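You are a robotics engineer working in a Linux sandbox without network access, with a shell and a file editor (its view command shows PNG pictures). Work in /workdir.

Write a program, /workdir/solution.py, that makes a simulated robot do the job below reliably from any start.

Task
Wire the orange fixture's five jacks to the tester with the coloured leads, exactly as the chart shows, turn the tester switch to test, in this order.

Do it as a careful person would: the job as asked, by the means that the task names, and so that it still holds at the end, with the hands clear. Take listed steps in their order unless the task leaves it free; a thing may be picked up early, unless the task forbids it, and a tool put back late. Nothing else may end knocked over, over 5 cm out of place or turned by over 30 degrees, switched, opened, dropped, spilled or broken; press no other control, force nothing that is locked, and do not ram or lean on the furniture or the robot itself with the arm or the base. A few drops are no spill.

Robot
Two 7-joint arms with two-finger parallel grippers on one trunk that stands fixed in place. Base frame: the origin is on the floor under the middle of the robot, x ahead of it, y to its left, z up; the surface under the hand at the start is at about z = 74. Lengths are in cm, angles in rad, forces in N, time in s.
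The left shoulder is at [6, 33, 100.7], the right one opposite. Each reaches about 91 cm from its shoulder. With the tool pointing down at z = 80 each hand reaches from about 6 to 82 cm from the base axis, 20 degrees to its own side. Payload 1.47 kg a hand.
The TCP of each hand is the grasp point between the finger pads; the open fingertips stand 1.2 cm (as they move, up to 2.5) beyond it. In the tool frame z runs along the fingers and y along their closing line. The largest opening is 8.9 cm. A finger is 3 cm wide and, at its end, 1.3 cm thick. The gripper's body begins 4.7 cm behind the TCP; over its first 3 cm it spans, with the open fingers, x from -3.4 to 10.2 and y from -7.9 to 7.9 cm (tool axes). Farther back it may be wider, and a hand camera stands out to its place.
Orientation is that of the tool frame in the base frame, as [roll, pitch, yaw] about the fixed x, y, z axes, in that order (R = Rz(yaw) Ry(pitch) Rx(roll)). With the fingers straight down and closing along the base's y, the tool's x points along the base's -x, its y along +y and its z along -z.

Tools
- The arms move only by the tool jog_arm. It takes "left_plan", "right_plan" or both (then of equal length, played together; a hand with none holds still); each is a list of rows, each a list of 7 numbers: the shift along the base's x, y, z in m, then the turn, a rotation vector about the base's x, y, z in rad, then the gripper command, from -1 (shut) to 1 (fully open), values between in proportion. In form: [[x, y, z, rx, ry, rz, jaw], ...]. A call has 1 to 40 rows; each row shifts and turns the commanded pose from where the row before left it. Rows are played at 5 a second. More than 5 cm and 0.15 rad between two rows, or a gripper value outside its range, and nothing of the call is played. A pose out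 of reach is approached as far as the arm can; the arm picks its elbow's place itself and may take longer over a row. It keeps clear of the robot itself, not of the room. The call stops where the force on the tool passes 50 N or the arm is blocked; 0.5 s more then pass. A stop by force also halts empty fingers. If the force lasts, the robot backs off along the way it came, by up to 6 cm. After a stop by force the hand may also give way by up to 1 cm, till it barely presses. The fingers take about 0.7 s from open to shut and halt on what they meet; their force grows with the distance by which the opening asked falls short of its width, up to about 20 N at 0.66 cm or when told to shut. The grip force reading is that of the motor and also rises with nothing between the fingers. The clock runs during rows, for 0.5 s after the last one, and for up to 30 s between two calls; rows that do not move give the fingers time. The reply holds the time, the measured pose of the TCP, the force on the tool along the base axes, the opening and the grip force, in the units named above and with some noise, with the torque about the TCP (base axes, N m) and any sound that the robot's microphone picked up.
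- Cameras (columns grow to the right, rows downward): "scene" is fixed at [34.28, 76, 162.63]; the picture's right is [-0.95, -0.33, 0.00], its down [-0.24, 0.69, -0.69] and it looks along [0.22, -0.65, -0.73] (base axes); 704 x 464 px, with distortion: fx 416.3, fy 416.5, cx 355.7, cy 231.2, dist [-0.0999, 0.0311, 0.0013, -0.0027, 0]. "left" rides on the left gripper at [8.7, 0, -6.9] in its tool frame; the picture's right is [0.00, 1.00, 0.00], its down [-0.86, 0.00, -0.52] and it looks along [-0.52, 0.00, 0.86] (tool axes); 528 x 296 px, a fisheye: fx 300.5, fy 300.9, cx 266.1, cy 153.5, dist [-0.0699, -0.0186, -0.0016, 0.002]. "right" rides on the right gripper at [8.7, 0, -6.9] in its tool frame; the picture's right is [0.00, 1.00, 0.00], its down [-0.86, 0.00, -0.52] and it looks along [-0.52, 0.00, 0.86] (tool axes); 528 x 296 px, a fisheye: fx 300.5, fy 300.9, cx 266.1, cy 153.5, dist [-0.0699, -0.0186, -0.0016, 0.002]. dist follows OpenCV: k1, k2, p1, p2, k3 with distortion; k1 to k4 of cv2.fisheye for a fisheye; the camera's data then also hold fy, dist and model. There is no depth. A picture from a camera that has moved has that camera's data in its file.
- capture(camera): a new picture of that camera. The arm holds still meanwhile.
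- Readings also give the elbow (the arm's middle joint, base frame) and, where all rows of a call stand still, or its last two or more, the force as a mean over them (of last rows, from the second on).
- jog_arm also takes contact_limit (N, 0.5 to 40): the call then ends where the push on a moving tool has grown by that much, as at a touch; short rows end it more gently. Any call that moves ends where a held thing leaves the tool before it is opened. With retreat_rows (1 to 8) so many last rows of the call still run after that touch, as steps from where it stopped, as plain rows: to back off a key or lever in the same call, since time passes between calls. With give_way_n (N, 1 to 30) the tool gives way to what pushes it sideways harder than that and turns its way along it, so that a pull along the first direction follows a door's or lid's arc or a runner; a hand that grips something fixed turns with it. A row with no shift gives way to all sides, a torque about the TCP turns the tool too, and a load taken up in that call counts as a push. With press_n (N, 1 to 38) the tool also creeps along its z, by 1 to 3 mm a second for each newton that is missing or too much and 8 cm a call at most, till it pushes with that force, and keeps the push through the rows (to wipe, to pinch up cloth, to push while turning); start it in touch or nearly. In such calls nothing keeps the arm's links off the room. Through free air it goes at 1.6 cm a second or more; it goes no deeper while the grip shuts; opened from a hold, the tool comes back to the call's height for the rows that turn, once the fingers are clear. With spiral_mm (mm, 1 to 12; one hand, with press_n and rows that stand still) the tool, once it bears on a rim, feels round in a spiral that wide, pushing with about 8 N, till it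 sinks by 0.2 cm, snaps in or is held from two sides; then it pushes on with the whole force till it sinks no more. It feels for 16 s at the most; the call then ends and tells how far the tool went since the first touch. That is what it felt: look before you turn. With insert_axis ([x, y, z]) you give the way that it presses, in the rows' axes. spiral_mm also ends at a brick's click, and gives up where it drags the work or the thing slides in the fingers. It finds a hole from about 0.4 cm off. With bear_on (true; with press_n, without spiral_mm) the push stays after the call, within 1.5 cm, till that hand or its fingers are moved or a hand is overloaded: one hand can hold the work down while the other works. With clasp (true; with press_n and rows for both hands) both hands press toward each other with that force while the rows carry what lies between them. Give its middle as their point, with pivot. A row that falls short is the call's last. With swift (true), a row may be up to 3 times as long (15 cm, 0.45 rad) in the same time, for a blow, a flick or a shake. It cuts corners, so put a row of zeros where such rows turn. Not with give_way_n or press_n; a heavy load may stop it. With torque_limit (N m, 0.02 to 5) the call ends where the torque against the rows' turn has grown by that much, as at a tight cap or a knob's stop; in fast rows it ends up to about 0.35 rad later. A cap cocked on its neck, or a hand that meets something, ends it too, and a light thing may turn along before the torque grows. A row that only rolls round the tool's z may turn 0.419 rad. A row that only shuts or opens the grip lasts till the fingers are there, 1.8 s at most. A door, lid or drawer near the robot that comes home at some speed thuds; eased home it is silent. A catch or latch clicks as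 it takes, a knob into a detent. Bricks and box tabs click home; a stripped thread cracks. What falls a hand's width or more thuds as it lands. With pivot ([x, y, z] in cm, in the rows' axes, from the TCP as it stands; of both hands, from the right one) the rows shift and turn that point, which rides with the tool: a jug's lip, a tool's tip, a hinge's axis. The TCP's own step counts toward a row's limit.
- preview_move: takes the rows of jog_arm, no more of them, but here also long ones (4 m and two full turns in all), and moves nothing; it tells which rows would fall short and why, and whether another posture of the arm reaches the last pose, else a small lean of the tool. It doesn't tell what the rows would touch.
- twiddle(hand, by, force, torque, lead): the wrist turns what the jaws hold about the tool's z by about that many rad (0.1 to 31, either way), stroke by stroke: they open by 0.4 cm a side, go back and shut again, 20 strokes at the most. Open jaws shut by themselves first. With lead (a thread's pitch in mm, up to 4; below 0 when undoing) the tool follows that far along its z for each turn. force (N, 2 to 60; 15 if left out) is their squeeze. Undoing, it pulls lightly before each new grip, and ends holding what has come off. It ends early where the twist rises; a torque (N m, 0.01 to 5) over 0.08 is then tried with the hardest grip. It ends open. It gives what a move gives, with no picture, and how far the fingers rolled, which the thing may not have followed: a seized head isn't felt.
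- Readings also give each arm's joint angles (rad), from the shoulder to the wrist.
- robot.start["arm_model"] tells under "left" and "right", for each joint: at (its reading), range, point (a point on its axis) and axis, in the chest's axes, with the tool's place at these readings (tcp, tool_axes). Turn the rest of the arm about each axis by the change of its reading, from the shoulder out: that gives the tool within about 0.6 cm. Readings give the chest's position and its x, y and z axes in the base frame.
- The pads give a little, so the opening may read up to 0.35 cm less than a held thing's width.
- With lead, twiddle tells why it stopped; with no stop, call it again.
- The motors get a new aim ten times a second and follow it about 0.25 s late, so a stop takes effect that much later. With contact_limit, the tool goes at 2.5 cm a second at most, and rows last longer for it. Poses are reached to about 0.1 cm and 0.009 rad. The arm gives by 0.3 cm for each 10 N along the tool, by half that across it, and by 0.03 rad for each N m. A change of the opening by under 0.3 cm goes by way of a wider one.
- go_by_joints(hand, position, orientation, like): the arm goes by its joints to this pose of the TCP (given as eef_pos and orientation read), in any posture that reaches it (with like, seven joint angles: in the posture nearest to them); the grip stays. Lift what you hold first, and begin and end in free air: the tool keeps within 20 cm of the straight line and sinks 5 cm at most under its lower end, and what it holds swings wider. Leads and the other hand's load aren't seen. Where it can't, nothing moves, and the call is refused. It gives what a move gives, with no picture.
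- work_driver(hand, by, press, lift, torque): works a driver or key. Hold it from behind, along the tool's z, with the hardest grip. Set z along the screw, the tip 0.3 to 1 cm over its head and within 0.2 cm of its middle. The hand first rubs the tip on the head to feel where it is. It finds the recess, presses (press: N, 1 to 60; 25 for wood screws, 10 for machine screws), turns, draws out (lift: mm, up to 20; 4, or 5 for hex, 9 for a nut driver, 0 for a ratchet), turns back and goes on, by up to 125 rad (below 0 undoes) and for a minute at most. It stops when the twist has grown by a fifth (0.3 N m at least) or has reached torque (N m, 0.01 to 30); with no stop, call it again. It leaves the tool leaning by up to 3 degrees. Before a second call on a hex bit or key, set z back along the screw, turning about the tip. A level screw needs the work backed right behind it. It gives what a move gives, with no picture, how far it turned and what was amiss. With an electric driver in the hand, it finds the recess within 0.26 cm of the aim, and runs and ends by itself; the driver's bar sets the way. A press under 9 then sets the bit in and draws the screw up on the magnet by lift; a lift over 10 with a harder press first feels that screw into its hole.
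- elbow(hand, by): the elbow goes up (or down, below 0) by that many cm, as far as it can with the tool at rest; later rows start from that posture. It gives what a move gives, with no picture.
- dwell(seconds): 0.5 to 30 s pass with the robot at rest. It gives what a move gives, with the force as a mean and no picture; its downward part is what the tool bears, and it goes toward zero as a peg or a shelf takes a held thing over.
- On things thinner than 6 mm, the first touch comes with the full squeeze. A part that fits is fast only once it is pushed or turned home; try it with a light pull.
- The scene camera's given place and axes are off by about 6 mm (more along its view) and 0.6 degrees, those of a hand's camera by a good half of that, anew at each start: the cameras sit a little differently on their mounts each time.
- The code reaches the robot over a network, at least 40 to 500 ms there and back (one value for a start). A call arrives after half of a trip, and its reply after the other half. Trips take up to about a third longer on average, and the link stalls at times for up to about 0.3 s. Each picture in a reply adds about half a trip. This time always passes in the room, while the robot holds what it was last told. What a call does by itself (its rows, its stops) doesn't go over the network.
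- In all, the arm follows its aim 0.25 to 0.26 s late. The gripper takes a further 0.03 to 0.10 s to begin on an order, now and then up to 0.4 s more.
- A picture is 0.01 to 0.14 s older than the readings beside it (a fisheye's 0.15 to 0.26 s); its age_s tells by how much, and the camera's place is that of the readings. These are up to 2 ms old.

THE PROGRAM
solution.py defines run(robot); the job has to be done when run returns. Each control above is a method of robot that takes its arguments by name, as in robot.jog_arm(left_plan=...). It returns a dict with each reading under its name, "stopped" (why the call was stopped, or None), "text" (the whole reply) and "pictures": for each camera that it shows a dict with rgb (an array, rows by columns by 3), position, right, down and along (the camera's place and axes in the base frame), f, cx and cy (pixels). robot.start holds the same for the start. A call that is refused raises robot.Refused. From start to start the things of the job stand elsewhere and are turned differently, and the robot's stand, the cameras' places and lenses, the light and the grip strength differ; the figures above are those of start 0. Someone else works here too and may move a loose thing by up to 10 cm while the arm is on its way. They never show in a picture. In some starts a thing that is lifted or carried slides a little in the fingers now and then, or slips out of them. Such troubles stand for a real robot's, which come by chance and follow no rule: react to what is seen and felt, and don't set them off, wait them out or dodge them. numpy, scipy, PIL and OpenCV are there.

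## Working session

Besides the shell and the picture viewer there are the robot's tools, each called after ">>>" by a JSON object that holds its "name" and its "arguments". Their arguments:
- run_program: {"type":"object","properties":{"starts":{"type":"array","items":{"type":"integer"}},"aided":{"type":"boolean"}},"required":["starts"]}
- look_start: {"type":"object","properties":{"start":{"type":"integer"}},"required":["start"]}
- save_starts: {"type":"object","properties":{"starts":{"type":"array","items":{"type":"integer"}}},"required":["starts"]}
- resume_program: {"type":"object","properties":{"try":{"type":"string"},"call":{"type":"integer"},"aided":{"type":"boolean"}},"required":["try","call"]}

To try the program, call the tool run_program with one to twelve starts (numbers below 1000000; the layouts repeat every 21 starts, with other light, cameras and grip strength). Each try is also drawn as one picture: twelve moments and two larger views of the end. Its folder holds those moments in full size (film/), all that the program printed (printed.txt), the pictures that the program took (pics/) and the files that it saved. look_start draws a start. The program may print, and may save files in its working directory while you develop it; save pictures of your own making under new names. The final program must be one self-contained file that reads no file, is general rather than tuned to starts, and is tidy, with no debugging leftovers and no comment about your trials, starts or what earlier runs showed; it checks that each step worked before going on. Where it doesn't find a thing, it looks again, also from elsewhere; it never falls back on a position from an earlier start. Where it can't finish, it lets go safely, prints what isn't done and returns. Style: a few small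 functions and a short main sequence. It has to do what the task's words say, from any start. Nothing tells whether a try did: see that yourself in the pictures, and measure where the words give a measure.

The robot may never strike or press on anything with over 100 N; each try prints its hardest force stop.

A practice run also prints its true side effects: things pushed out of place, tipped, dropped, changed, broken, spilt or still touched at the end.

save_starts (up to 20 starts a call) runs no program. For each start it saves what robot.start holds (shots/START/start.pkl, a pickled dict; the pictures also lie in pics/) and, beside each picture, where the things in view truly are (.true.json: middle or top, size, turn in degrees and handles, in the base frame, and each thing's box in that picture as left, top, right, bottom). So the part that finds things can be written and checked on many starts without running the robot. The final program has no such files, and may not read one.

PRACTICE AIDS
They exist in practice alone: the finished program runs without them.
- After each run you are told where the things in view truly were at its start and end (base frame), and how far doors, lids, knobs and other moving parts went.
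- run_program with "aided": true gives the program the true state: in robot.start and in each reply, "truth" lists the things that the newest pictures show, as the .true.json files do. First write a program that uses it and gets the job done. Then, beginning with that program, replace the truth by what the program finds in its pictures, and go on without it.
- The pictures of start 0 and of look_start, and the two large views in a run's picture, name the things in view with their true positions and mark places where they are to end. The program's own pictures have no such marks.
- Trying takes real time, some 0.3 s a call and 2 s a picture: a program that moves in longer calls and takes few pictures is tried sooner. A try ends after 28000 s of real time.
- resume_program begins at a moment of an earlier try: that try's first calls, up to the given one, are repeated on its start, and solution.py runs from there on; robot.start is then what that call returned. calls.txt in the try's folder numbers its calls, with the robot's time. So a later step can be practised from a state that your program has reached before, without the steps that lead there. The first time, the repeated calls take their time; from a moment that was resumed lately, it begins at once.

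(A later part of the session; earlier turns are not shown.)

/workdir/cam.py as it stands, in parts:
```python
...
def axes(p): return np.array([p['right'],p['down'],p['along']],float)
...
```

>>> {"name": "run_program", "arguments": {"starts": [2]}}

```text
start 2: the program ran to its end; ended at 48 s after 16 calls; force stops 0; side effects: none; picture: runs/010_start2/film.png
truly, at the start (base frame, cm): red test lead middle [52.6, 5.8, 74.2]; red plug middle [52.6, 31.7, 74.6], turned -177.0 degrees; red plug middle [52.6, -20.1, 74.6], turned -2.0 degrees; yellow test lead middle [46.5, 14.9, 74.3]; yellow plug middle [45.2, 40.6, 74.6], turned 2.0 degrees; yellow plug middle [46.8, -10.8, 74.6], turned -178.0 degrees; green test lead middle [59.8, 11.7, 74.2]; green plug middle [59.3, 37.6, 74.6], turned 1.0 degrees; green plug middle [60.4, -14.2, 74.6], turned -178.0 degrees; blue test lead middle [45.9, 6.8, 74.2]; blue plug middle [47.2, 32.4, 74.6], turned 2.0 degrees; blue plug middle [44.5, -19.0, 74.6], turned -4.0 degrees; white test lead middle [56.1, 8.2, 74.2]; white plug middle [56.1, 34.1, 74.6], turned -1.0 degrees; white plug middle [56.1, -17.7, 74.6], turned 0.0 degrees; tester switch middle [72.8, -7.0, 83.7], turned to 0.0 degrees (shut 0.0, open 90.0)
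truly, at the end (base frame, cm): red test lead middle [52.6, 5.8, 74.2]; red plug middle [52.6, 31.7, 74.6], turned -179.0 degrees; red plug middle [52.6, -20.1, 74.6], turned 0.0 degrees; yellow test lead middle [46.5, 14.9, 74.3]; yellow plug middle [45.2, 40.6, 74.6], turned 2.0 degrees; yellow plug middle [46.8, -10.8, 74.6], turned -178.0 degrees; green test lead middle [59.8, 11.7, 74.2]; green plug middle [59.3, 37.6, 74.6], turned 1.0 degrees; green plug middle [60.4, -14.2, 74.6], turned -179.0 degrees; blue test lead middle [45.9, 6.8, 74.2]; blue plug middle [47.2, 32.4, 74.6], turned 2.0 degrees; blue plug middle [44.5, -19.0, 74.6], turned -4.0 degrees; white test lead middle [56.1, 8.2, 74.2]; white plug middle [56.1, 34.1, 74.6], turned -1.0 degrees; white plug middle [56.1, -17.7, 74.6], turned 0.0 degrees; tester switch middle [72.8, -7.0, 83.7], turned to 0.0 degrees (shut 0.0, open 90.0)
truly, parts that move: tester switch turns from 0 (shut) to 90 (open) degrees: 0 at the start, 0 to 0 on the way, 0 at the end
side 74.7 0 5.189999999999998 1.98 True
side 75.2 0 5.200000000000003 2.06 True
side 75.6 0 5.189999999999998 1.98 True
side 78.5 0 4.770000000000003 2.05 True
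side 74.7 20 5.189999999999998 2.05 True
side 74.7 35 5.170000000000002 2.02 True
```

View /workdir/v/m.png

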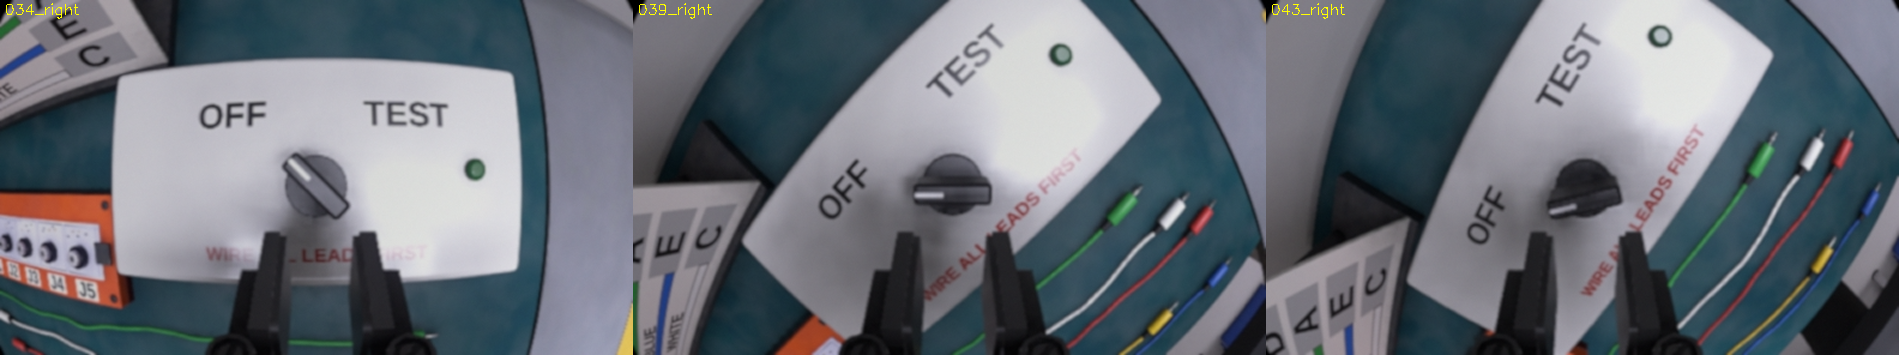

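```bash
cd /workdir
mkdir -p src; cat > src/a_head.py <<'E'
"""Wire the fixture to the tester as the chart shows, then turn the tester's switch to TEST.

Lengths are in cm and angles in degrees. A hand's attitude is a yaw (the bearing of its camera
side) and a tilt (how far the fingers lean from straight down toward that side).
"""
import cv2
import numpy as np
from scipy.optimize import least_squares, linear_sum_assignment
from scipy.spatial.transform import Rotation

UP = np.array([0.0, 0.0, 1.0])
BENCH = 74.0
CAMERA = np.array([8.68, 0.0, -6.95])   # the hand camera, in the tool frame
HEEL = np.array([-1.5, 0.0, 2.52])      # the fingertips' edge away from the camera
TIPS = np.array([0.0, 0.0, 2.52])       # the middle of the fingertips
FULL_OPENING = 8.88


class Trouble(Exception):
    """A step did not work."""


def bearing(angle):
    return np.array([np.cos(np.radians(angle)), np.sin(np.radians(angle)), 0.0])


def angle_of(vector):
    return np.degrees(np.arctan2(vector[1], vector[0]))


def wrap(angle, around=0.0):
    return around + (angle - around + 180) % 360 - 180


def attitude(yaw, tilt):
    return Rotation.from_euler("xyz", [180, -tilt, yaw], degrees=True).as_matrix()


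E
cat > src/b_view.py <<'E'
# ---------------------------------------------------------------- cameras and arms

class View:
    """A hand camera's picture, placed with the correction found for the camera's mount."""

    def __init__(self, picture, mount=np.zeros(6)):
        self.picture = picture
        given = np.array([picture["right"], picture["down"], picture["along"]], float)
        self.position = np.array(picture["position"], float) + mount[:3] @ given
        self.axes = Rotation.from_rotvec(mount[3:]).as_matrix().T @ given

    def project(self, points):
        p = self.picture
        x, y, z = np.moveaxis((points - self.position) @ self.axes.T, -1, 0)
        radius = np.maximum(np.hypot(x, y), 1e-9)
        theta = np.minimum(np.arctan2(radius, z), 1.4)
        scale = theta * np.polyval([*p["dist"][::-1], 1.0], theta ** 2) / radius
        return np.stack([p["cx"] + p["f"] * x * scale, p["cy"] + p["fy"] * y * scale], -1)

    def sample(self, points):
        """The colours seen at a grid of points; black outside the picture."""
        pixels = self.project(points).astype(np.float32)
        rgb = np.asarray(self.picture["rgb"], np.float32)
        return cv2.remap(rgb, pixels[..., 0], pixels[..., 1], cv2.INTER_LINEAR)


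def grid(centre, first, second, half_first, half_second, step):
    """Points on a plane: rows go along the first direction, columns along the second."""
    a, b = (np.arange(-round(h / step), round(h / step) + 1) * step for h in (half_first, half_second))
    return centre + a[:, None, None] * first + b[None, :, None] * second


class Hand:
    """One arm with its gripper and camera. Its yaw counts whole turns, as the wrist does."""

    def __init__(self, robot, name, yaw):
        self.robot, self.name, self.yaw = robot, name, yaw
        self.opening = FULL_OPENING
        self.mount = np.zeros(6)
        self.offset = np.zeros(3)   # from the arm's readings to the place that its camera reports
        self.note(robot.start)

    def note(self, reply):
        self.reply = reply
        roll, pitch, yaw = self.reading("orientation")
        self.turn = Rotation.from_euler("xyz", [roll, pitch, yaw]).as_matrix()
        self.yaw, self.tilt = wrap(np.degrees(yaw), self.yaw), -np.degrees(pitch)
        return reply

    def reading(self, what):
        return np.array(self.reply[f"{self.name}_{what}"])

    def where(self, point=np.zeros(3)):
        """Where a point of the tool frame is now."""
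        return self.reading("eef_pos") + self.offset + self.turn @ point

    def jog(self, steps, **options):
        jaw = float(np.clip(2 * self.opening / FULL_OPENING - 1, -1, 1))
        rows = [[float(v) for v in step] + [jaw] for step in steps]
        return self.note(self.robot.jog_arm(**{f"{self.name}_plan": rows}, **options))

    def move(self, goal, yaw=None, tilt=None, point=np.zeros(3), pace=3.5, **options):
        """Take a point of the tool straight to the goal; tells whether the way was free."""
        start, angles = self.where(point), np.array([self.yaw, self.tilt])
        change = np.array([self.yaw if yaw is None else yaw, self.tilt if tilt is None else tilt]) - angles
        way = np.linalg.norm(goal - start) + np.radians(np.hypot(*change)) * np.linalg.norm(point)
        count = int(np.ceil(max(way / pace, np.hypot(*change) / 7, 1)))
        steps, place, turn = [], self.where(), self.turn
        for part in np.arange(1, count + 1) / count:
            next_turn = attitude(*(angles + part * change))
            next_place = start + part * (goal - start) - next_turn @ point
            steps.append([*(next_place - place) / 100, *Rotation.from_matrix(next_turn @ turn.T).as_rotvec()])
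            place, turn = next_place, next_turn
        for first in range(0, count, 20):
            if self.jog(steps[first:first + 20], **options)["stopped"]:
                return False
        return True

    def grip(self, opening):
        self.opening = opening
        self.jog([[0] * 6] * 2)

    def look(self):
        picture = self.robot.capture(camera=self.name)["pictures"][self.name]
        self.offset += 0.5 * (np.array(picture["position"]) - self.where(CAMERA))
        return View(picture, self.mount)

    def look_from(self, place, yaw, tilt):
        self.move(place, yaw, tilt, CAMERA)
        self.note(self.robot.dwell(seconds=0.5))
        return self.look()


E
cat > dev.py <<'E'


# ---- development only
import pickle
np.set_printoptions(precision=2, suppress=True, linewidth=170)
LOG=[]
_note=Hand.note
def note(s,r):
    _note(s,r); h=s.name
    print('   .',h[0],r['time'],s.reading('eef_pos'),'y%.0f t%.0f'%(s.yaw,s.tilt),'F',s.reading('wrist_force'),'w',r[h+'_width'],'q',s.reading('joint angles'),(r['stopped'] or '')[:90]); return r
Hand.note=note
def keep(tag,h,v,**k):
    LOG.append(dict(tag=tag,hand=h.name,picture=v.picture,mount=h.mount.copy(),pos=h.where(),turn=h.turn,truth=h.reply.get('truth'),**k))
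def dump(): pickle.dump(LOG,open('log.pkl','wb'))
E
cat > e8.py <<'E'
def run(robot):
    L=Hand(robot,'left',-180); R=Hand(robot,'right',180)
    T={(t['name'],tuple(t['centre'])):t for t in robot.start['truth']} if isinstance(robot.start['truth'],list) else None
    K=np.array([t['pivot'] for t in T.values() if 'switch' in t['name']][0])
    C=np.array([K[0]-5.2,K[1],77.8]); J=np.array([K[0]-5.5,K[1]+28,78.3])
    keep('find',R,R.look_from(np.array([36,-15,112.]),180,-8))
    keep('find',L,L.look_from(np.array([36,22,112.]),-180,-8))
    keep('chart',L,L.look_from(J+[-26,0,34],-180,-38))
    R.move(np.array([40,-32,103.]),180,0)
    for d,y,t in (((-15,0,20),-180,-10),((-6,-7,27),-90,15),((-1,0,20),0,20),((-6,-2,27),90,35),((-8,5,15),150,0)):
        keep('J',L,L.look_from(J+d,y,t))
    L.opening=2.2
    keep('survey',L,L.look_from(J+[-14,14,32],90,31))
    plugs=[t for t in T.values() if 'plug' in t['name']]
    for t in sorted(plugs,key=lambda t:-t['centre'][1])[:5][::2]:
        L.move(np.array(t['centre'])+[0,-1,7],90,45,HEEL); keep('close',L,L.look(),plug=t)
    L.move(np.array([42,38,103.]),90,20)
    for d,y,t in (((-17,0,14),180,-20),((-12,8,20),140,0),((-14,0,23),90,30),((-13,0,23),-90,30),((-12,-6,20),-90,10)):
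        keep('T',R,R.look_from(C+d,y,t))
    R.opening=2.2
    keep('survey',R,R.look_from(C+[-14,-8,32],-90,31))
    for t in sorted(plugs,key=lambda t:t['centre'][1])[:5][::2]:
        if t['centre'][0]<C[0]-6:
            R.move(np.array(t['centre'])+[0,2,7],-90,25,HEEL); keep('close',R,R.look(),plug=t)
    keep('survey0',R,R.look_from(C+[-14,0,32],0,25))
    LOG.append(dict(tag='truth',things=list(T.values())))
    dump()
E
cat src/a_head.py src/b_view.py dev.py e8.py > solution.py
```

```text
(no output)
```

>>> {"name": "run_program", "arguments": {"starts": [4], "aided": true}}

```text
start 4: the program ran to its end; ended at 91 s after 61 calls; force stops 0; side effects: none; picture: runs/011_start4/film.png
truly, at the start (base frame, cm): red test lead middle [54.1, 6.0, 74.3]; red plug middle [49.5, 31.5, 74.6], turned -170.0 degrees; red plug middle [59.3, -19.3, 74.6], turned 6.0 degrees; yellow test lead middle [40.6, -1.3, 74.3]; yellow plug middle [38.2, 24.4, 74.6], turned -177.0 degrees; yellow plug middle [41.4, -26.9, 74.6], turned -8.0 degrees; green test lead middle [57.1, -1.1, 74.2]; green plug middle [55.5, 24.7, 74.6], turned 3.0 degrees; green plug middle [58.6, -27.0, 74.6], turned -175.0 degrees; blue test lead middle [40.8, -0.7, 74.2]; blue plug middle [42.8, 24.7, 74.6], turned -11.0 degrees; blue plug middle [38.1, -25.7, 74.6], turned -176.0 degrees; white test lead middle [50.7, -6.1, 74.4]; white plug middle [56.7, 18.9, 74.8], turned 173.0 degrees; white plug middle [48.1, -31.8, 74.6], turned -4.0 degrees; tester switch middle [67.8, -17.0, 83.7], turned to 0.0 degrees (shut 0.0, open 90.0)
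truly, at the end (base frame, cm): red test lead middle [54.1, 6.0, 74.3]; red plug middle [49.5, 31.5, 74.6], turned -170.0 degrees; red plug middle [59.3, -19.3, 74.6], turned 6.0 degrees; yellow test lead middle [40.6, -1.3, 74.3]; yellow plug middle [38.2, 24.4, 74.6], turned -177.0 degrees; yellow plug middle [41.4, -26.9, 74.6], turned -8.0 degrees; green test lead middle [57.1, -1.1, 74.2]; green plug middle [55.5, 24.7, 74.6], turned 3.0 degrees; green plug middle [58.6, -27.0, 74.6], turned -175.0 degrees; blue test lead middle [40.8, -0.7, 74.2]; blue plug middle [42.8, 24.7, 74.6], turned -11.0 degrees; blue plug middle [38.1, -25.7, 74.6], turned -176.0 degrees; white test lead middle [50.7, -6.1, 74.4]; white plug middle [56.7, 18.9, 74.8], turned 173.0 degrees; white plug middle [48.1, -31.8, 74.6], turned -4.0 degrees; tester switch middle [67.8, -17.0, 83.7], turned to 0.0 degrees (shut 0.0, open 90.0)
truly, parts that move: tester switch turns from 0 (shut) to 90 (open) degrees: 0 at the start, 0 to 0 on the way, 0 at the end
y90 t31 F [-0.1  0.3  0. ] w 2.23 q [ 0.99  0.08 -0.48  1.9  -0.43  1.46  2.19] 
   . l 44.2 [49.67 29.85 84.27] y90 t45 F [-0.4 -0.6 -0.2] w 2.23 q [ 0.94  0.36 -0.58  2.14 -0.6   1.09  2.32] 
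   . l 46.0 [42.69 23.14 84.52] y90 t45 F [-0.8  0.3  0.2] w 2.23 q [ 1.09  0.26 -0.49  2.23 -0.56  1.22  2.49] 
   . l 48.3 [56.8  17.21 84.59] y90 t45 F [ 0.3 -0.1 -0.8] w 2.23 q [ 0.91  0.72 -0.45  1.57 -0.39  1.35  2.25] 
   . l 52.2 [ 42.07  37.94 103.11] y90 t20 F [ 0.1 -0.1  0.3] w 2.23 q [ 0.81 -0.49 -0.59  2.25 -0.61  1.44  1.97] 
   . r 54.9 [ 56.06 -17.08  88.09] y180 t-20 F [0.4 0.5 0.4] w 8.87 q [ 1.11  0.17 -0.78  2.29 -0.02  0.4  -2.77] 
   . r 56.2 [ 56.06 -17.1   88.09] y180 t-20 F [0.1 0.5 0.5] w 8.87 q [ 1.11  0.17 -0.78  2.29 -0.02  0.4  -2.77] 
   . r 59.0 [ 57.34 -14.55  90.84] y140 t-0 F [ 0.   1.  -0.9] w 8.87 q [ 1.01  0.4  -0.76  1.82  0.32  1.05 -2.31] 
   . r 60.3 [ 57.34 -14.57  90.86] y140 t-0 F [0.2 0.  0.1] w 8.87 q [ 1.01  0.4  -0.76  1.82  0.32  1.05 -2.31] 
   . r 63.3 [ 48.53 -21.12  90.39] y90 t30 F [0.  0.3 0.1] w 8.87 q [ 0.94 -0.03 -0.88  2.32  0.65  0.92 -1.94] 
   . r 64.6 [ 48.58 -21.16  90.48] y90 t30 F [ 0.1  0.1 -0.4] w 8.87 q [ 0.94 -0.03 -0.88  2.31  0.65  0.92 -1.93] 
   . r 70.0 [ 46.81 -14.01  90.47] y-48 t30 F [-0.5 -0.4  0.7] w 8.87 q [-0.94 -0.43  1.52  2.33 -0.13  0.76  1.53] 
   . r 72.0 [ 49.67 -12.92  90.45] y-90 t30 F [ 0.2  0.  -0.2] w 8.87 q [-1.51 -0.73  1.9   1.83  0.21  1.28  1.89] 
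   . r 73.3 [ 49.66 -12.96  90.44] y-90 t30 F [ 1.2 -0.4 -0.5] w 8.87 q [-1.51 -0.72  1.9   1.84  0.21  1.28  1.89] 
   . r 75.3 [ 50.69 -15.73  89.45] y-90 t10 F [-0.3  0.1  0.6] w 8.87 q [-1.55 -0.48  1.86  2.04  0.34  1.04  1.72] 
   . r 76.6 [ 50.72 -15.75  89.46] y-90 t10 F [-0.1  1.  -0.2] w 8.87 q [-1.55 -0.48  1.86  2.04  0.34  1.04  1.72] 
   . r 79.1 [ 48.71 -21.2   99.45] y-90 t31 F [0.6 0.6 0.2] w 2.15 q [-1.3  -0.53  1.58  1.93  0.01  1.34  1.81] 
   . r 80.4 [ 48.7  -21.23  99.44] y-90 t31 F [ 0.3 -0.5  1. ] w 2.15 q [-1.31 -0.53  1.58  1.93  0.01  1.34  1.81] 
   . r 82.9 [ 48.13 -30.11  84.42] y-90 t25 F [0.7 0.7 0. ] w 2.15 q [-1.56 -0.51  1.78  2.33  0.09  0.81  1.72] 
   . r 84.8 [ 41.4  -25.36  84.57] y-90 t25 F [ 0.3 -0.2  0.5] w 2.15 q [-1.1  -0.48  1.51  2.48  0.1   0.87  1.86] 
   . r 88.6 [ 43.73 -16.99  99.67] y0 t25 F [-0.4  1.1  0. ] w 2.15 q [-0.05 -0.56  0.49  2.57  0.12  0.68  0.35] 
   . r 90.0 [ 43.72 -17.    99.66] y0 t25 F [0.4 0.5 0.6] w 2.15 q [-0.05 -0.56  0.49  2.57  0.12  0.68  0.35]
```

```bash
cd /workdir; python3 - <<'E'
s=open('dev.py').read()
s=s.replace("LOG=[]","LOG=[]\nDBG=open('dbg.txt','w',buffering=1)\ndef dbg(*a): print(*a,file=DBG)").replace("    print('   .'","    dbg('   .'")
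open('dev.py','w').write(s)
E
cat src/a_head.py src/b_view.py dev.py e8.py > solution.py
```

```text
(no output)
```

>>> {"name": "run_program", "arguments": {"starts": [6,7,9,12,14,16,17,18], "aided": true}}

```text
start 6: the program ran to its end; ended at 73 s after 63 calls; force stops 0; side effects: none; picture: runs/012_start6/film.png
truly, at the start (base frame, cm): red test lead middle [52.3, 5.5, 74.2]; red plug middle [52.3, 31.4, 74.6], turned -177.0 degrees; red plug middle [52.3, -20.4, 74.6], turned -1.0 degrees; yellow test lead middle [49.7, 19.0, 74.2]; yellow plug middle [48.6, 44.9, 74.6], turned -177.0 degrees; yellow plug middle [50.7, -6.9, 74.6], turned -1.0 degrees; green test lead middle [61.0, 9.2, 74.2]; green plug middle [60.1, 35.1, 74.6], turned 2.0 degrees; green plug middle [61.9, -16.7, 74.6], turned -178.0 degrees; blue test lead middle [47.8, 10.7, 74.2]; blue plug middle [46.7, 36.6, 74.6], turned 2.0 degrees; blue plug middle [48.9, -15.2, 74.6], turned 2.0 degrees; white test lead middle [57.2, 13.5, 74.2]; white plug middle [56.9, 39.4, 74.6], turned 0.0 degrees; white plug middle [57.6, -12.3, 74.6], turned 1.0 degrees; tester switch middle [72.8, -7.0, 83.7], turned to 0.0 degrees (shut 0.0, open 90.0)
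truly, at the end (base frame, cm): red test lead middle [52.3, 5.5, 74.2]; red plug middle [52.3, 31.4, 74.6], turned -177.0 degrees; red plug middle [52.3, -20.4, 74.6], turned -1.0 degrees; yellow test lead middle [49.7, 19.0, 74.2]; yellow plug middle [48.6, 44.9, 74.6], turned -177.0 degrees; yellow plug middle [50.7, -6.9, 74.6], turned -1.0 degrees; green test lead middle [61.0, 9.2, 74.2]; green plug middle [60.1, 35.1, 74.6], turned 2.0 degrees; green plug middle [61.9, -16.7, 74.6], turned -178.0 degrees; blue test lead middle [47.8, 10.7, 74.2]; blue plug middle [46.7, 36.6, 74.6], turned 2.0 degrees; blue plug middle [48.9, -15.2, 74.6], turned 2.0 degrees; white test lead middle [57.2, 13.5, 74.2]; white plug middle [56.9, 39.4, 74.6], turned 0.0 degrees; white plug middle [57.6, -12.3, 74.6], turned 1.0 degrees; tester switch middle [72.8, -7.0, 83.7], turned to 0.0 degrees (shut 0.0, open 90.0)
truly, parts that move: tester switch turns from 0 (shut) to 90 (open) degrees: 0 at the start, 0 to 0 on the way, 0 at the end

start 7: the program ran to its end; ended at 78 s after 63 calls; force stops 0; side effects: none; picture: runs/012_start7/film.png
truly, at the start (base frame, cm): red test lead middle [47.5, 18.0, 74.2]; red plug middle [47.6, 43.9, 74.6], turned -178.0 degrees; red plug middle [47.4, -7.9, 74.6], turned -7.0 degrees; yellow test lead middle [44.2, 26.9, 74.2]; yellow plug middle [47.4, 52.6, 74.6], turned 172.0 degrees; yellow plug middle [43.0, 1.1, 74.6], turned 2.0 degrees; green test lead middle [56.2, 22.7, 74.2]; green plug middle [54.4, 48.5, 74.6], turned 4.0 degrees; green plug middle [58.1, -3.2, 74.6], turned -176.0 degrees; blue test lead middle [39.8, 13.3, 74.2]; blue plug middle [38.1, 39.1, 74.6], turned 4.0 degrees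; blue plug middle [41.7, -12.6, 74.6], turned 4.0 degrees; white test lead middle [51.1, 17.5, 74.2]; white plug middle [51.1, 43.4, 74.6], turned -1.0 degrees; white plug middle [51.0, -8.4, 74.6], turned 0.0 degrees; tester switch middle [67.8, 3.0, 83.7], turned to 0.0 degrees (shut 0.0, open 90.0)
truly, at the end (base frame, cm): red test lead middle [47.5, 18.0, 74.2]; red plug middle [47.6, 43.9, 74.6], turned -178.0 degrees; red plug middle [47.4, -7.9, 74.6], turned -7.0 degrees; yellow test lead middle [44.2, 26.9, 74.2]; yellow plug middle [47.4, 52.6, 74.6], turned 172.0 degrees; yellow plug middle [43.0, 1.1, 74.6], turned 2.0 degrees; green test lead middle [56.2, 22.7, 74.2]; green plug middle [54.4, 48.5, 74.6], turned 4.0 degrees; green plug middle [58.1, -3.2, 74.6], turned -176.0 degrees; blue test lead middle [39.8, 13.3, 74.2]; blue plug middle [38.1, 39.1, 74.6], turned 4.0 degrees; blue plug middle [41.7, -12.6, 74.6], turned 4.0 degrees; white test lead middle [51.1, 17.5, 74.2]; white plug middle [51.1, 43.4, 74.6], turned -1.0 degrees; white plug middle [51.0, -8.4, 74.6], turned 0.0 degrees; tester switch middle [67.8, 3.0, 83.7], turned to 0.0 degrees (shut 0.0, open 90.0)
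truly, parts that move: tester switch turns from 0 (shut) to 90 (open) degrees: 0 at the start, 0 to 0 on the way, 0 at the end

start 9: the program ran to its end; ended at 73 s after 61 calls; force stops 0; side effects: none; picture: runs/012_start9/film.png
truly, at the start (base frame, cm): red test lead middle [47.6, 15.8, 74.2]; red plug middle [47.6, 41.7, 74.6], turned -177.0 degrees; red plug middle [47.6, -10.1, 74.6], turned -2.0 degrees; yellow test lead middle [40.5, 16.4, 74.2]; yellow plug middle [40.6, 42.3, 74.6], turned -180.0 degrees; yellow plug middle [40.3, -9.5, 74.6], turned -10.0 degrees; green test lead middle [57.6, 19.7, 74.2]; green plug middle [55.5, 45.5, 74.6], turned -173.0 degrees; green plug middle [60.1, -6.1, 74.6], turned 4.0 degrees; blue test lead middle [43.5, 18.7, 74.2]; blue plug middle [43.8, 44.6, 74.6], turned -1.0 degrees; blue plug middle [43.2, -7.2, 74.6], turned -1.0 degrees; white test lead middle [51.1, 18.2, 74.2]; white plug middle [51.1, 44.1, 74.6], turned -1.0 degrees; white plug middle [51.1, -7.7, 74.6], turned 0.0 degrees; tester switch middle [67.8, 3.0, 83.7], turned to 0.0 degrees (shut 0.0, open 90.0)
truly, at the end (base frame, cm): red test lead middle [47.6, 15.8, 74.2]; red plug middle [47.6, 41.7, 74.6], turned -177.0 degrees; red plug middle [47.6, -10.1, 74.6], turned -2.0 degrees; yellow test lead middle [40.5, 16.4, 74.2]; yellow plug middle [40.6, 42.3, 74.6], turned -180.0 degrees; yellow plug middle [40.3, -9.5, 74.6], turned -10.0 degrees; green test lead middle [57.6, 19.7, 74.2]; green plug middle [55.5, 45.5, 74.6], turned -173.0 degrees; green plug middle [60.1, -6.1, 74.6], turned 4.0 degrees; blue test lead middle [43.5, 18.7, 74.2]; blue plug middle [43.8, 44.6, 74.6], turned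 -1.0 degrees; blue plug middle [43.2, -7.2, 74.6], turned -1.0 degrees; white test lead middle [51.1, 18.2, 74.2]; white plug middle [51.1, 44.1, 74.6], turned -1.0 degrees; white plug middle [51.1, -7.7, 74.6], turned 0.0 degrees; tester switch middle [67.8, 3.0, 83.7], turned to 0.0 degrees (shut 0.0, open 90.0)
truly, parts that move: tester switch turns from 0 (shut) to 90 (open) degrees: 0 at the start, 0 to 0 on the way, 0 at the end

start 12: the program ran to its end; ended at 100 s after 61 calls; force stops 0; side effects: none; picture: runs/012_start12/film.png
truly, at the start (base frame, cm): red test lead middle [52.6, 10.2, 74.2]; red plug middle [52.6, 36.1, 74.6], turned -177.0 degrees; red plug middle [52.6, -15.7, 74.6], turned -2.0 degrees; yellow test lead middle [43.7, 11.5, 74.2]; yellow plug middle [43.0, 37.4, 74.6], turned -178.0 degrees; yellow plug middle [44.5, -14.4, 74.6], turned -8.0 degrees; green test lead middle [62.0, 12.4, 74.2]; green plug middle [62.6, 38.3, 74.6], turned 0.0 degrees; green plug middle [60.8, -13.5, 74.6], turned 175.0 degrees; blue test lead middle [47.9, 10.9, 74.2]; blue plug middle [46.1, 36.7, 74.6], turned 4.0 degrees; blue plug middle [49.6, -14.9, 74.6], turned 3.0 degrees; white test lead middle [61.7, 14.0, 74.3]; white plug middle [57.1, 39.5, 74.6], turned 10.0 degrees; white plug middle [66.6, -11.4, 74.6], turned -170.0 degrees; tester switch middle [72.8, -7.0, 83.7], turned to 0.0 degrees (shut 0.0, open 90.0)
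truly, at the end (base frame, cm): red test lead middle [52.6, 10.2, 74.2]; red plug middle [52.6, 36.1, 74.6], turned -177.0 degrees; red plug middle [52.6, -15.7, 74.6], turned -2.0 degrees; yellow test lead middle [43.7, 11.5, 74.2]; yellow plug middle [43.0, 37.4, 74.6], turned -178.0 degrees; yellow plug middle [44.5, -14.4, 74.6], turned -8.0 degrees; green test lead middle [62.0, 12.4, 74.2]; green plug middle [62.6, 38.3, 74.6], turned 0.0 degrees; green plug middle [60.8, -13.5, 74.6], turned 175.0 degrees; blue test lead middle [47.9, 10.9, 74.2]; blue plug middle [46.1, 36.7, 74.6], turned 4.0 degrees; blue plug middle [49.6, -14.9, 74.6], turned 3.0 degrees; white test lead middle [61.7, 14.0, 74.3]; white plug middle [57.1, 39.5, 74.6], turned 10.0 degrees; white plug middle [66.6, -11.4, 74.6], turned -170.0 degrees; tester switch middle [72.8, -7.0, 83.7], turned to 0.0 degrees (shut 0.0, open 90.0)
truly, parts that move: tester switch turns from 0 (shut) to 90 (open) degrees: 0 at the start, 0 to 0 on the way, 0 at the end

start 14: the program ran to its end; ended at 76 s after 61 calls; force stops 0; side effects: none; picture: runs/012_start14/film.png
truly, at the start (base frame, cm): red test lead middle [60.8, 16.7, 74.2]; red plug middle [56.3, 42.1, 74.6], turned -167.0 degrees; red plug middle [65.8, -8.7, 74.6], turned -167.0 degrees; yellow test lead middle [49.8, 19.2, 74.2]; yellow plug middle [49.0, 45.0, 74.6], turned -179.0 degrees; yellow plug middle [48.2, -6.2, 74.6], turned -14.0 degrees; green test lead middle [62.7, 6.4, 74.3]; green plug middle [60.5, 32.1, 74.6], turned -170.0 degrees; green plug middle [65.3, -19.3, 74.6], turned 5.0 degrees; blue test lead middle [47.5, 4.3, 74.3]; blue plug middle [52.2, 29.1, 74.6], turned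 -34.0 degrees; blue plug middle [46.8, -21.4, 74.6], turned 177.0 degrees; white test lead middle [52.4, 3.5, 74.2]; white plug middle [54.6, 29.3, 74.6], turned -5.0 degrees; white plug middle [50.1, -22.3, 74.6], turned -42.0 degrees; tester switch middle [72.8, -7.0, 83.7], turned to 0.0 degrees (shut 0.0, open 90.0)
truly, at the end (base frame, cm): red test lead middle [60.8, 16.7, 74.2]; red plug middle [56.3, 42.1, 74.6], turned -167.0 degrees; red plug middle [65.8, -8.7, 74.6], turned -167.0 degrees; yellow test lead middle [49.8, 19.2, 74.2]; yellow plug middle [49.0, 45.0, 74.6], turned -179.0 degrees; yellow plug middle [48.2, -6.2, 74.6], turned -14.0 degrees; green test lead middle [62.7, 6.4, 74.3]; green plug middle [60.5, 32.1, 74.6], turned -170.0 degrees; green plug middle [65.3, -19.3, 74.6], turned 5.0 degrees; blue test lead middle [47.5, 4.3, 74.3]; blue plug middle [52.2, 29.1, 74.6], turned -34.0 degrees; blue plug middle [46.8, -21.4, 74.6], turned 177.0 degrees; white test lead middle [52.4, 3.5, 74.2]; white plug middle [54.6, 29.3, 74.6], turned -5.0 degrees; white plug middle [50.1, -22.3, 74.6], turned -42.0 degrees; tester switch middle [72.8, -7.0, 83.7], turned to 0.0 degrees (shut 0.0, open 90.0)
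truly, parts that move: tester switch turns from 0 (shut) to 90 (open) degrees: 0 at the start, 0 to 0 on the way, 0 at the end

start 16: the program ran to its end; ended at 99 s after 61 calls; force stops 0; side effects: none; picture: runs/012_start16/film.png
truly, at the start (base frame, cm): red test lead middle [57.7, 17.6, 74.3]; red plug middle [51.8, 42.7, 74.6], turned -167.0 degrees; red plug middle [64.5, -7.4, 74.7], turned 6.0 degrees; yellow test lead middle [43.9, 4.3, 74.2]; yellow plug middle [43.7, 30.2, 74.6], turned -179.0 degrees; yellow plug middle [44.2, -21.6, 74.6], turned -9.0 degrees; green test lead middle [61.7, 6.0, 74.2]; green plug middle [60.4, 31.9, 74.6], turned 1.0 degrees; green plug middle [62.4, -19.8, 74.6], turned -178.0 degrees; blue test lead middle [49.7, 2.8, 74.2]; blue plug middle [48.0, 28.6, 74.6], turned 3.0 degrees; blue plug middle [51.3, -23.1, 74.6], turned 3.0 degrees; white test lead middle [56.0, 5.1, 74.3]; white plug middle [56.2, 31.0, 74.6], turned 1.0 degrees; white plug middle [55.8, -20.8, 74.6], turned 180.0 degrees; tester switch middle [72.8, -7.0, 83.7], turned to 0.0 degrees (shut 0.0, open 90.0)
truly, at the end (base frame, cm): red test lead middle [57.7, 17.6, 74.3]; red plug middle [51.8, 42.7, 74.6], turned -167.0 degrees; red plug middle [64.5, -7.4, 74.7], turned 6.0 degrees; yellow test lead middle [43.9, 4.3, 74.2]; yellow plug middle [43.7, 30.2, 74.6], turned -179.0 degrees; yellow plug middle [44.2, -21.6, 74.6], turned -9.0 degrees; green test lead middle [61.7, 6.0, 74.2]; green plug middle [60.4, 31.9, 74.6], turned 1.0 degrees; green plug middle [62.4, -19.8, 74.6], turned -178.0 degrees; blue test lead middle [49.7, 2.8, 74.2]; blue plug middle [48.0, 28.6, 74.6], turned 3.0 degrees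; blue plug middle [51.3, -23.1, 74.6], turned 3.0 degrees; white test lead middle [56.0, 5.1, 74.3]; white plug middle [56.2, 31.0, 74.6], turned 1.0 degrees; white plug middle [55.8, -20.8, 74.6], turned 180.0 degrees; tester switch middle [72.8, -7.0, 83.7], turned to 0.0 degrees (shut 0.0, open 90.0)
truly, parts that move: tester switch turns from 0 (shut) to 90 (open) degrees: 0 at the start, 0 to 0 on the way, 0 at the end

start 17: the program ran to its end; ended at 70 s after 59 calls; force stops 0; side effects: none; picture: runs/012_start17/film.png
truly, at the start (base frame, cm): red test lead middle [51.1, 7.9, 74.3]; red plug middle [51.9, 33.5, 74.6], turned 176.0 degrees; red plug middle [52.7, -17.8, 74.6], turned -1.0 degrees; yellow test lead middle [54.0, 20.4, 74.4]; yellow plug middle [47.5, 45.2, 74.6], turned 11.0 degrees; yellow plug middle [65.5, -2.6, 74.7], turned -132.0 degrees; green test lead middle [61.2, 5.4, 74.2]; green plug middle [60.6, 31.3, 74.6], turned 0.0 degrees; green plug middle [61.8, -20.5, 74.6], turned -178.0 degrees; blue test lead middle [48.3, 7.3, 74.2]; blue plug middle [46.8, 33.0, 74.6], turned 12.0 degrees; blue plug middle [48.0, -18.6, 74.6], turned -2.0 degrees; white test lead middle [57.8, 7.0, 74.2]; white plug middle [57.3, 32.9, 74.6], turned 1.0 degrees; white plug middle [58.0, -18.9, 74.6], turned -2.0 degrees; tester switch middle [72.8, -7.0, 83.7], turned to 0.0 degrees (shut 0.0, open 90.0)
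truly, at the end (base frame, cm): red test lead middle [51.1, 7.9, 74.3]; red plug middle [51.9, 33.5, 74.6], turned 176.0 degrees; red plug middle [52.7, -17.8, 74.6], turned -1.0 degrees; yellow test lead middle [54.0, 20.4, 74.4]; yellow plug middle [47.5, 45.2, 74.6], turned 11.0 degrees; yellow plug middle [65.5, -2.6, 74.7], turned -132.0 degrees; green test lead middle [61.2, 5.4, 74.2]; green plug middle [60.6, 31.3, 74.6], turned 0.0 degrees; green plug middle [61.8, -20.5, 74.6], turned -178.0 degrees; blue test lead middle [48.3, 7.3, 74.2]; blue plug middle [46.8, 33.0, 74.6], turned 12.0 degrees; blue plug middle [48.0, -18.6, 74.6], turned -2.0 degrees; white test lead middle [57.8, 7.0, 74.2]; white plug middle [57.3, 32.9, 74.6], turned 1.0 degrees; white plug middle [58.0, -18.9, 74.6], turned -2.0 degrees; tester switch middle [72.8, -7.0, 83.7], turned to 0.0 degrees (shut 0.0, open 90.0)
truly, parts that move: tester switch turns from 0 (shut) to 90 (open) degrees: 0 at the start, 0 to 0 on the way, 0 at the end

start 18: the program ran to its end; ended at 102 s after 63 calls; force stops 0; side effects: none; picture: runs/012_start18/film.png
truly, at the start (base frame, cm): red test lead middle [57.2, 13.4, 74.3]; red plug middle [60.6, 39.0, 74.6], turned 171.0 degrees; red plug middle [52.0, -11.8, 74.6], turned -9.0 degrees; yellow test lead middle [49.4, 16.0, 74.3]; yellow plug middle [51.5, 41.7, 74.6], turned -4.0 degrees; yellow plug middle [44.1, -9.1, 74.6], turned 170.0 degrees; green test lead middle [60.3, 6.9, 74.7]; green plug middle [63.4, 32.3, 77.3], turned 2.0 degrees; green plug middle [59.5, -18.9, 74.6], turned 180.0 degrees; blue test lead middle [47.3, 12.8, 74.2]; blue plug middle [47.4, 38.3, 74.6], turned -3.0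 degrees; blue plug middle [47.2, -12.7, 74.6], turned -180.0 degrees; white test lead middle [55.5, 7.1, 74.2]; white plug middle [54.2, 32.8, 74.6], turned 1.0 degrees; white plug middle [56.7, -18.6, 74.6], turned 1.0 degrees; tester switch middle [72.8, -7.0, 83.7], turned to 0.0 degrees (shut 0.0, open 90.0)
truly, at the end (base frame, cm): red test lead middle [57.2, 13.4, 74.3]; red plug middle [60.6, 39.0, 74.6], turned 171.0 degrees; red plug middle [52.0, -11.8, 74.6], turned -9.0 degrees; yellow test lead middle [49.4, 16.0, 74.3]; yellow plug middle [51.5, 41.7, 74.6], turned -4.0 degrees; yellow plug middle [44.1, -9.1, 74.6], turned 170.0 degrees; green test lead middle [60.3, 6.9, 74.7]; green plug middle [63.4, 32.3, 77.3], turned 2.0 degrees; green plug middle [59.5, -18.9, 74.6], turned 180.0 degrees; blue test lead middle [47.3, 12.8, 74.2]; blue plug middle [47.4, 38.3, 74.6], turned -3.0 degrees; blue plug middle [47.2, -12.7, 74.6], turned -180.0 degrees; white test lead middle [55.5, 7.1, 74.2]; white plug middle [54.2, 32.8, 74.6], turned 1.0 degrees; white plug middle [56.7, -18.6, 74.6], turned 1.0 degrees; tester switch middle [72.8, -7.0, 83.7], turned to 0.0 degrees (shut 0.0, open 90.0)
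truly, parts that move: tester switch turns from 0 (shut) to 90 (open) degrees: 0 at the start, 0 to 0 on the way, 0 at the end
```

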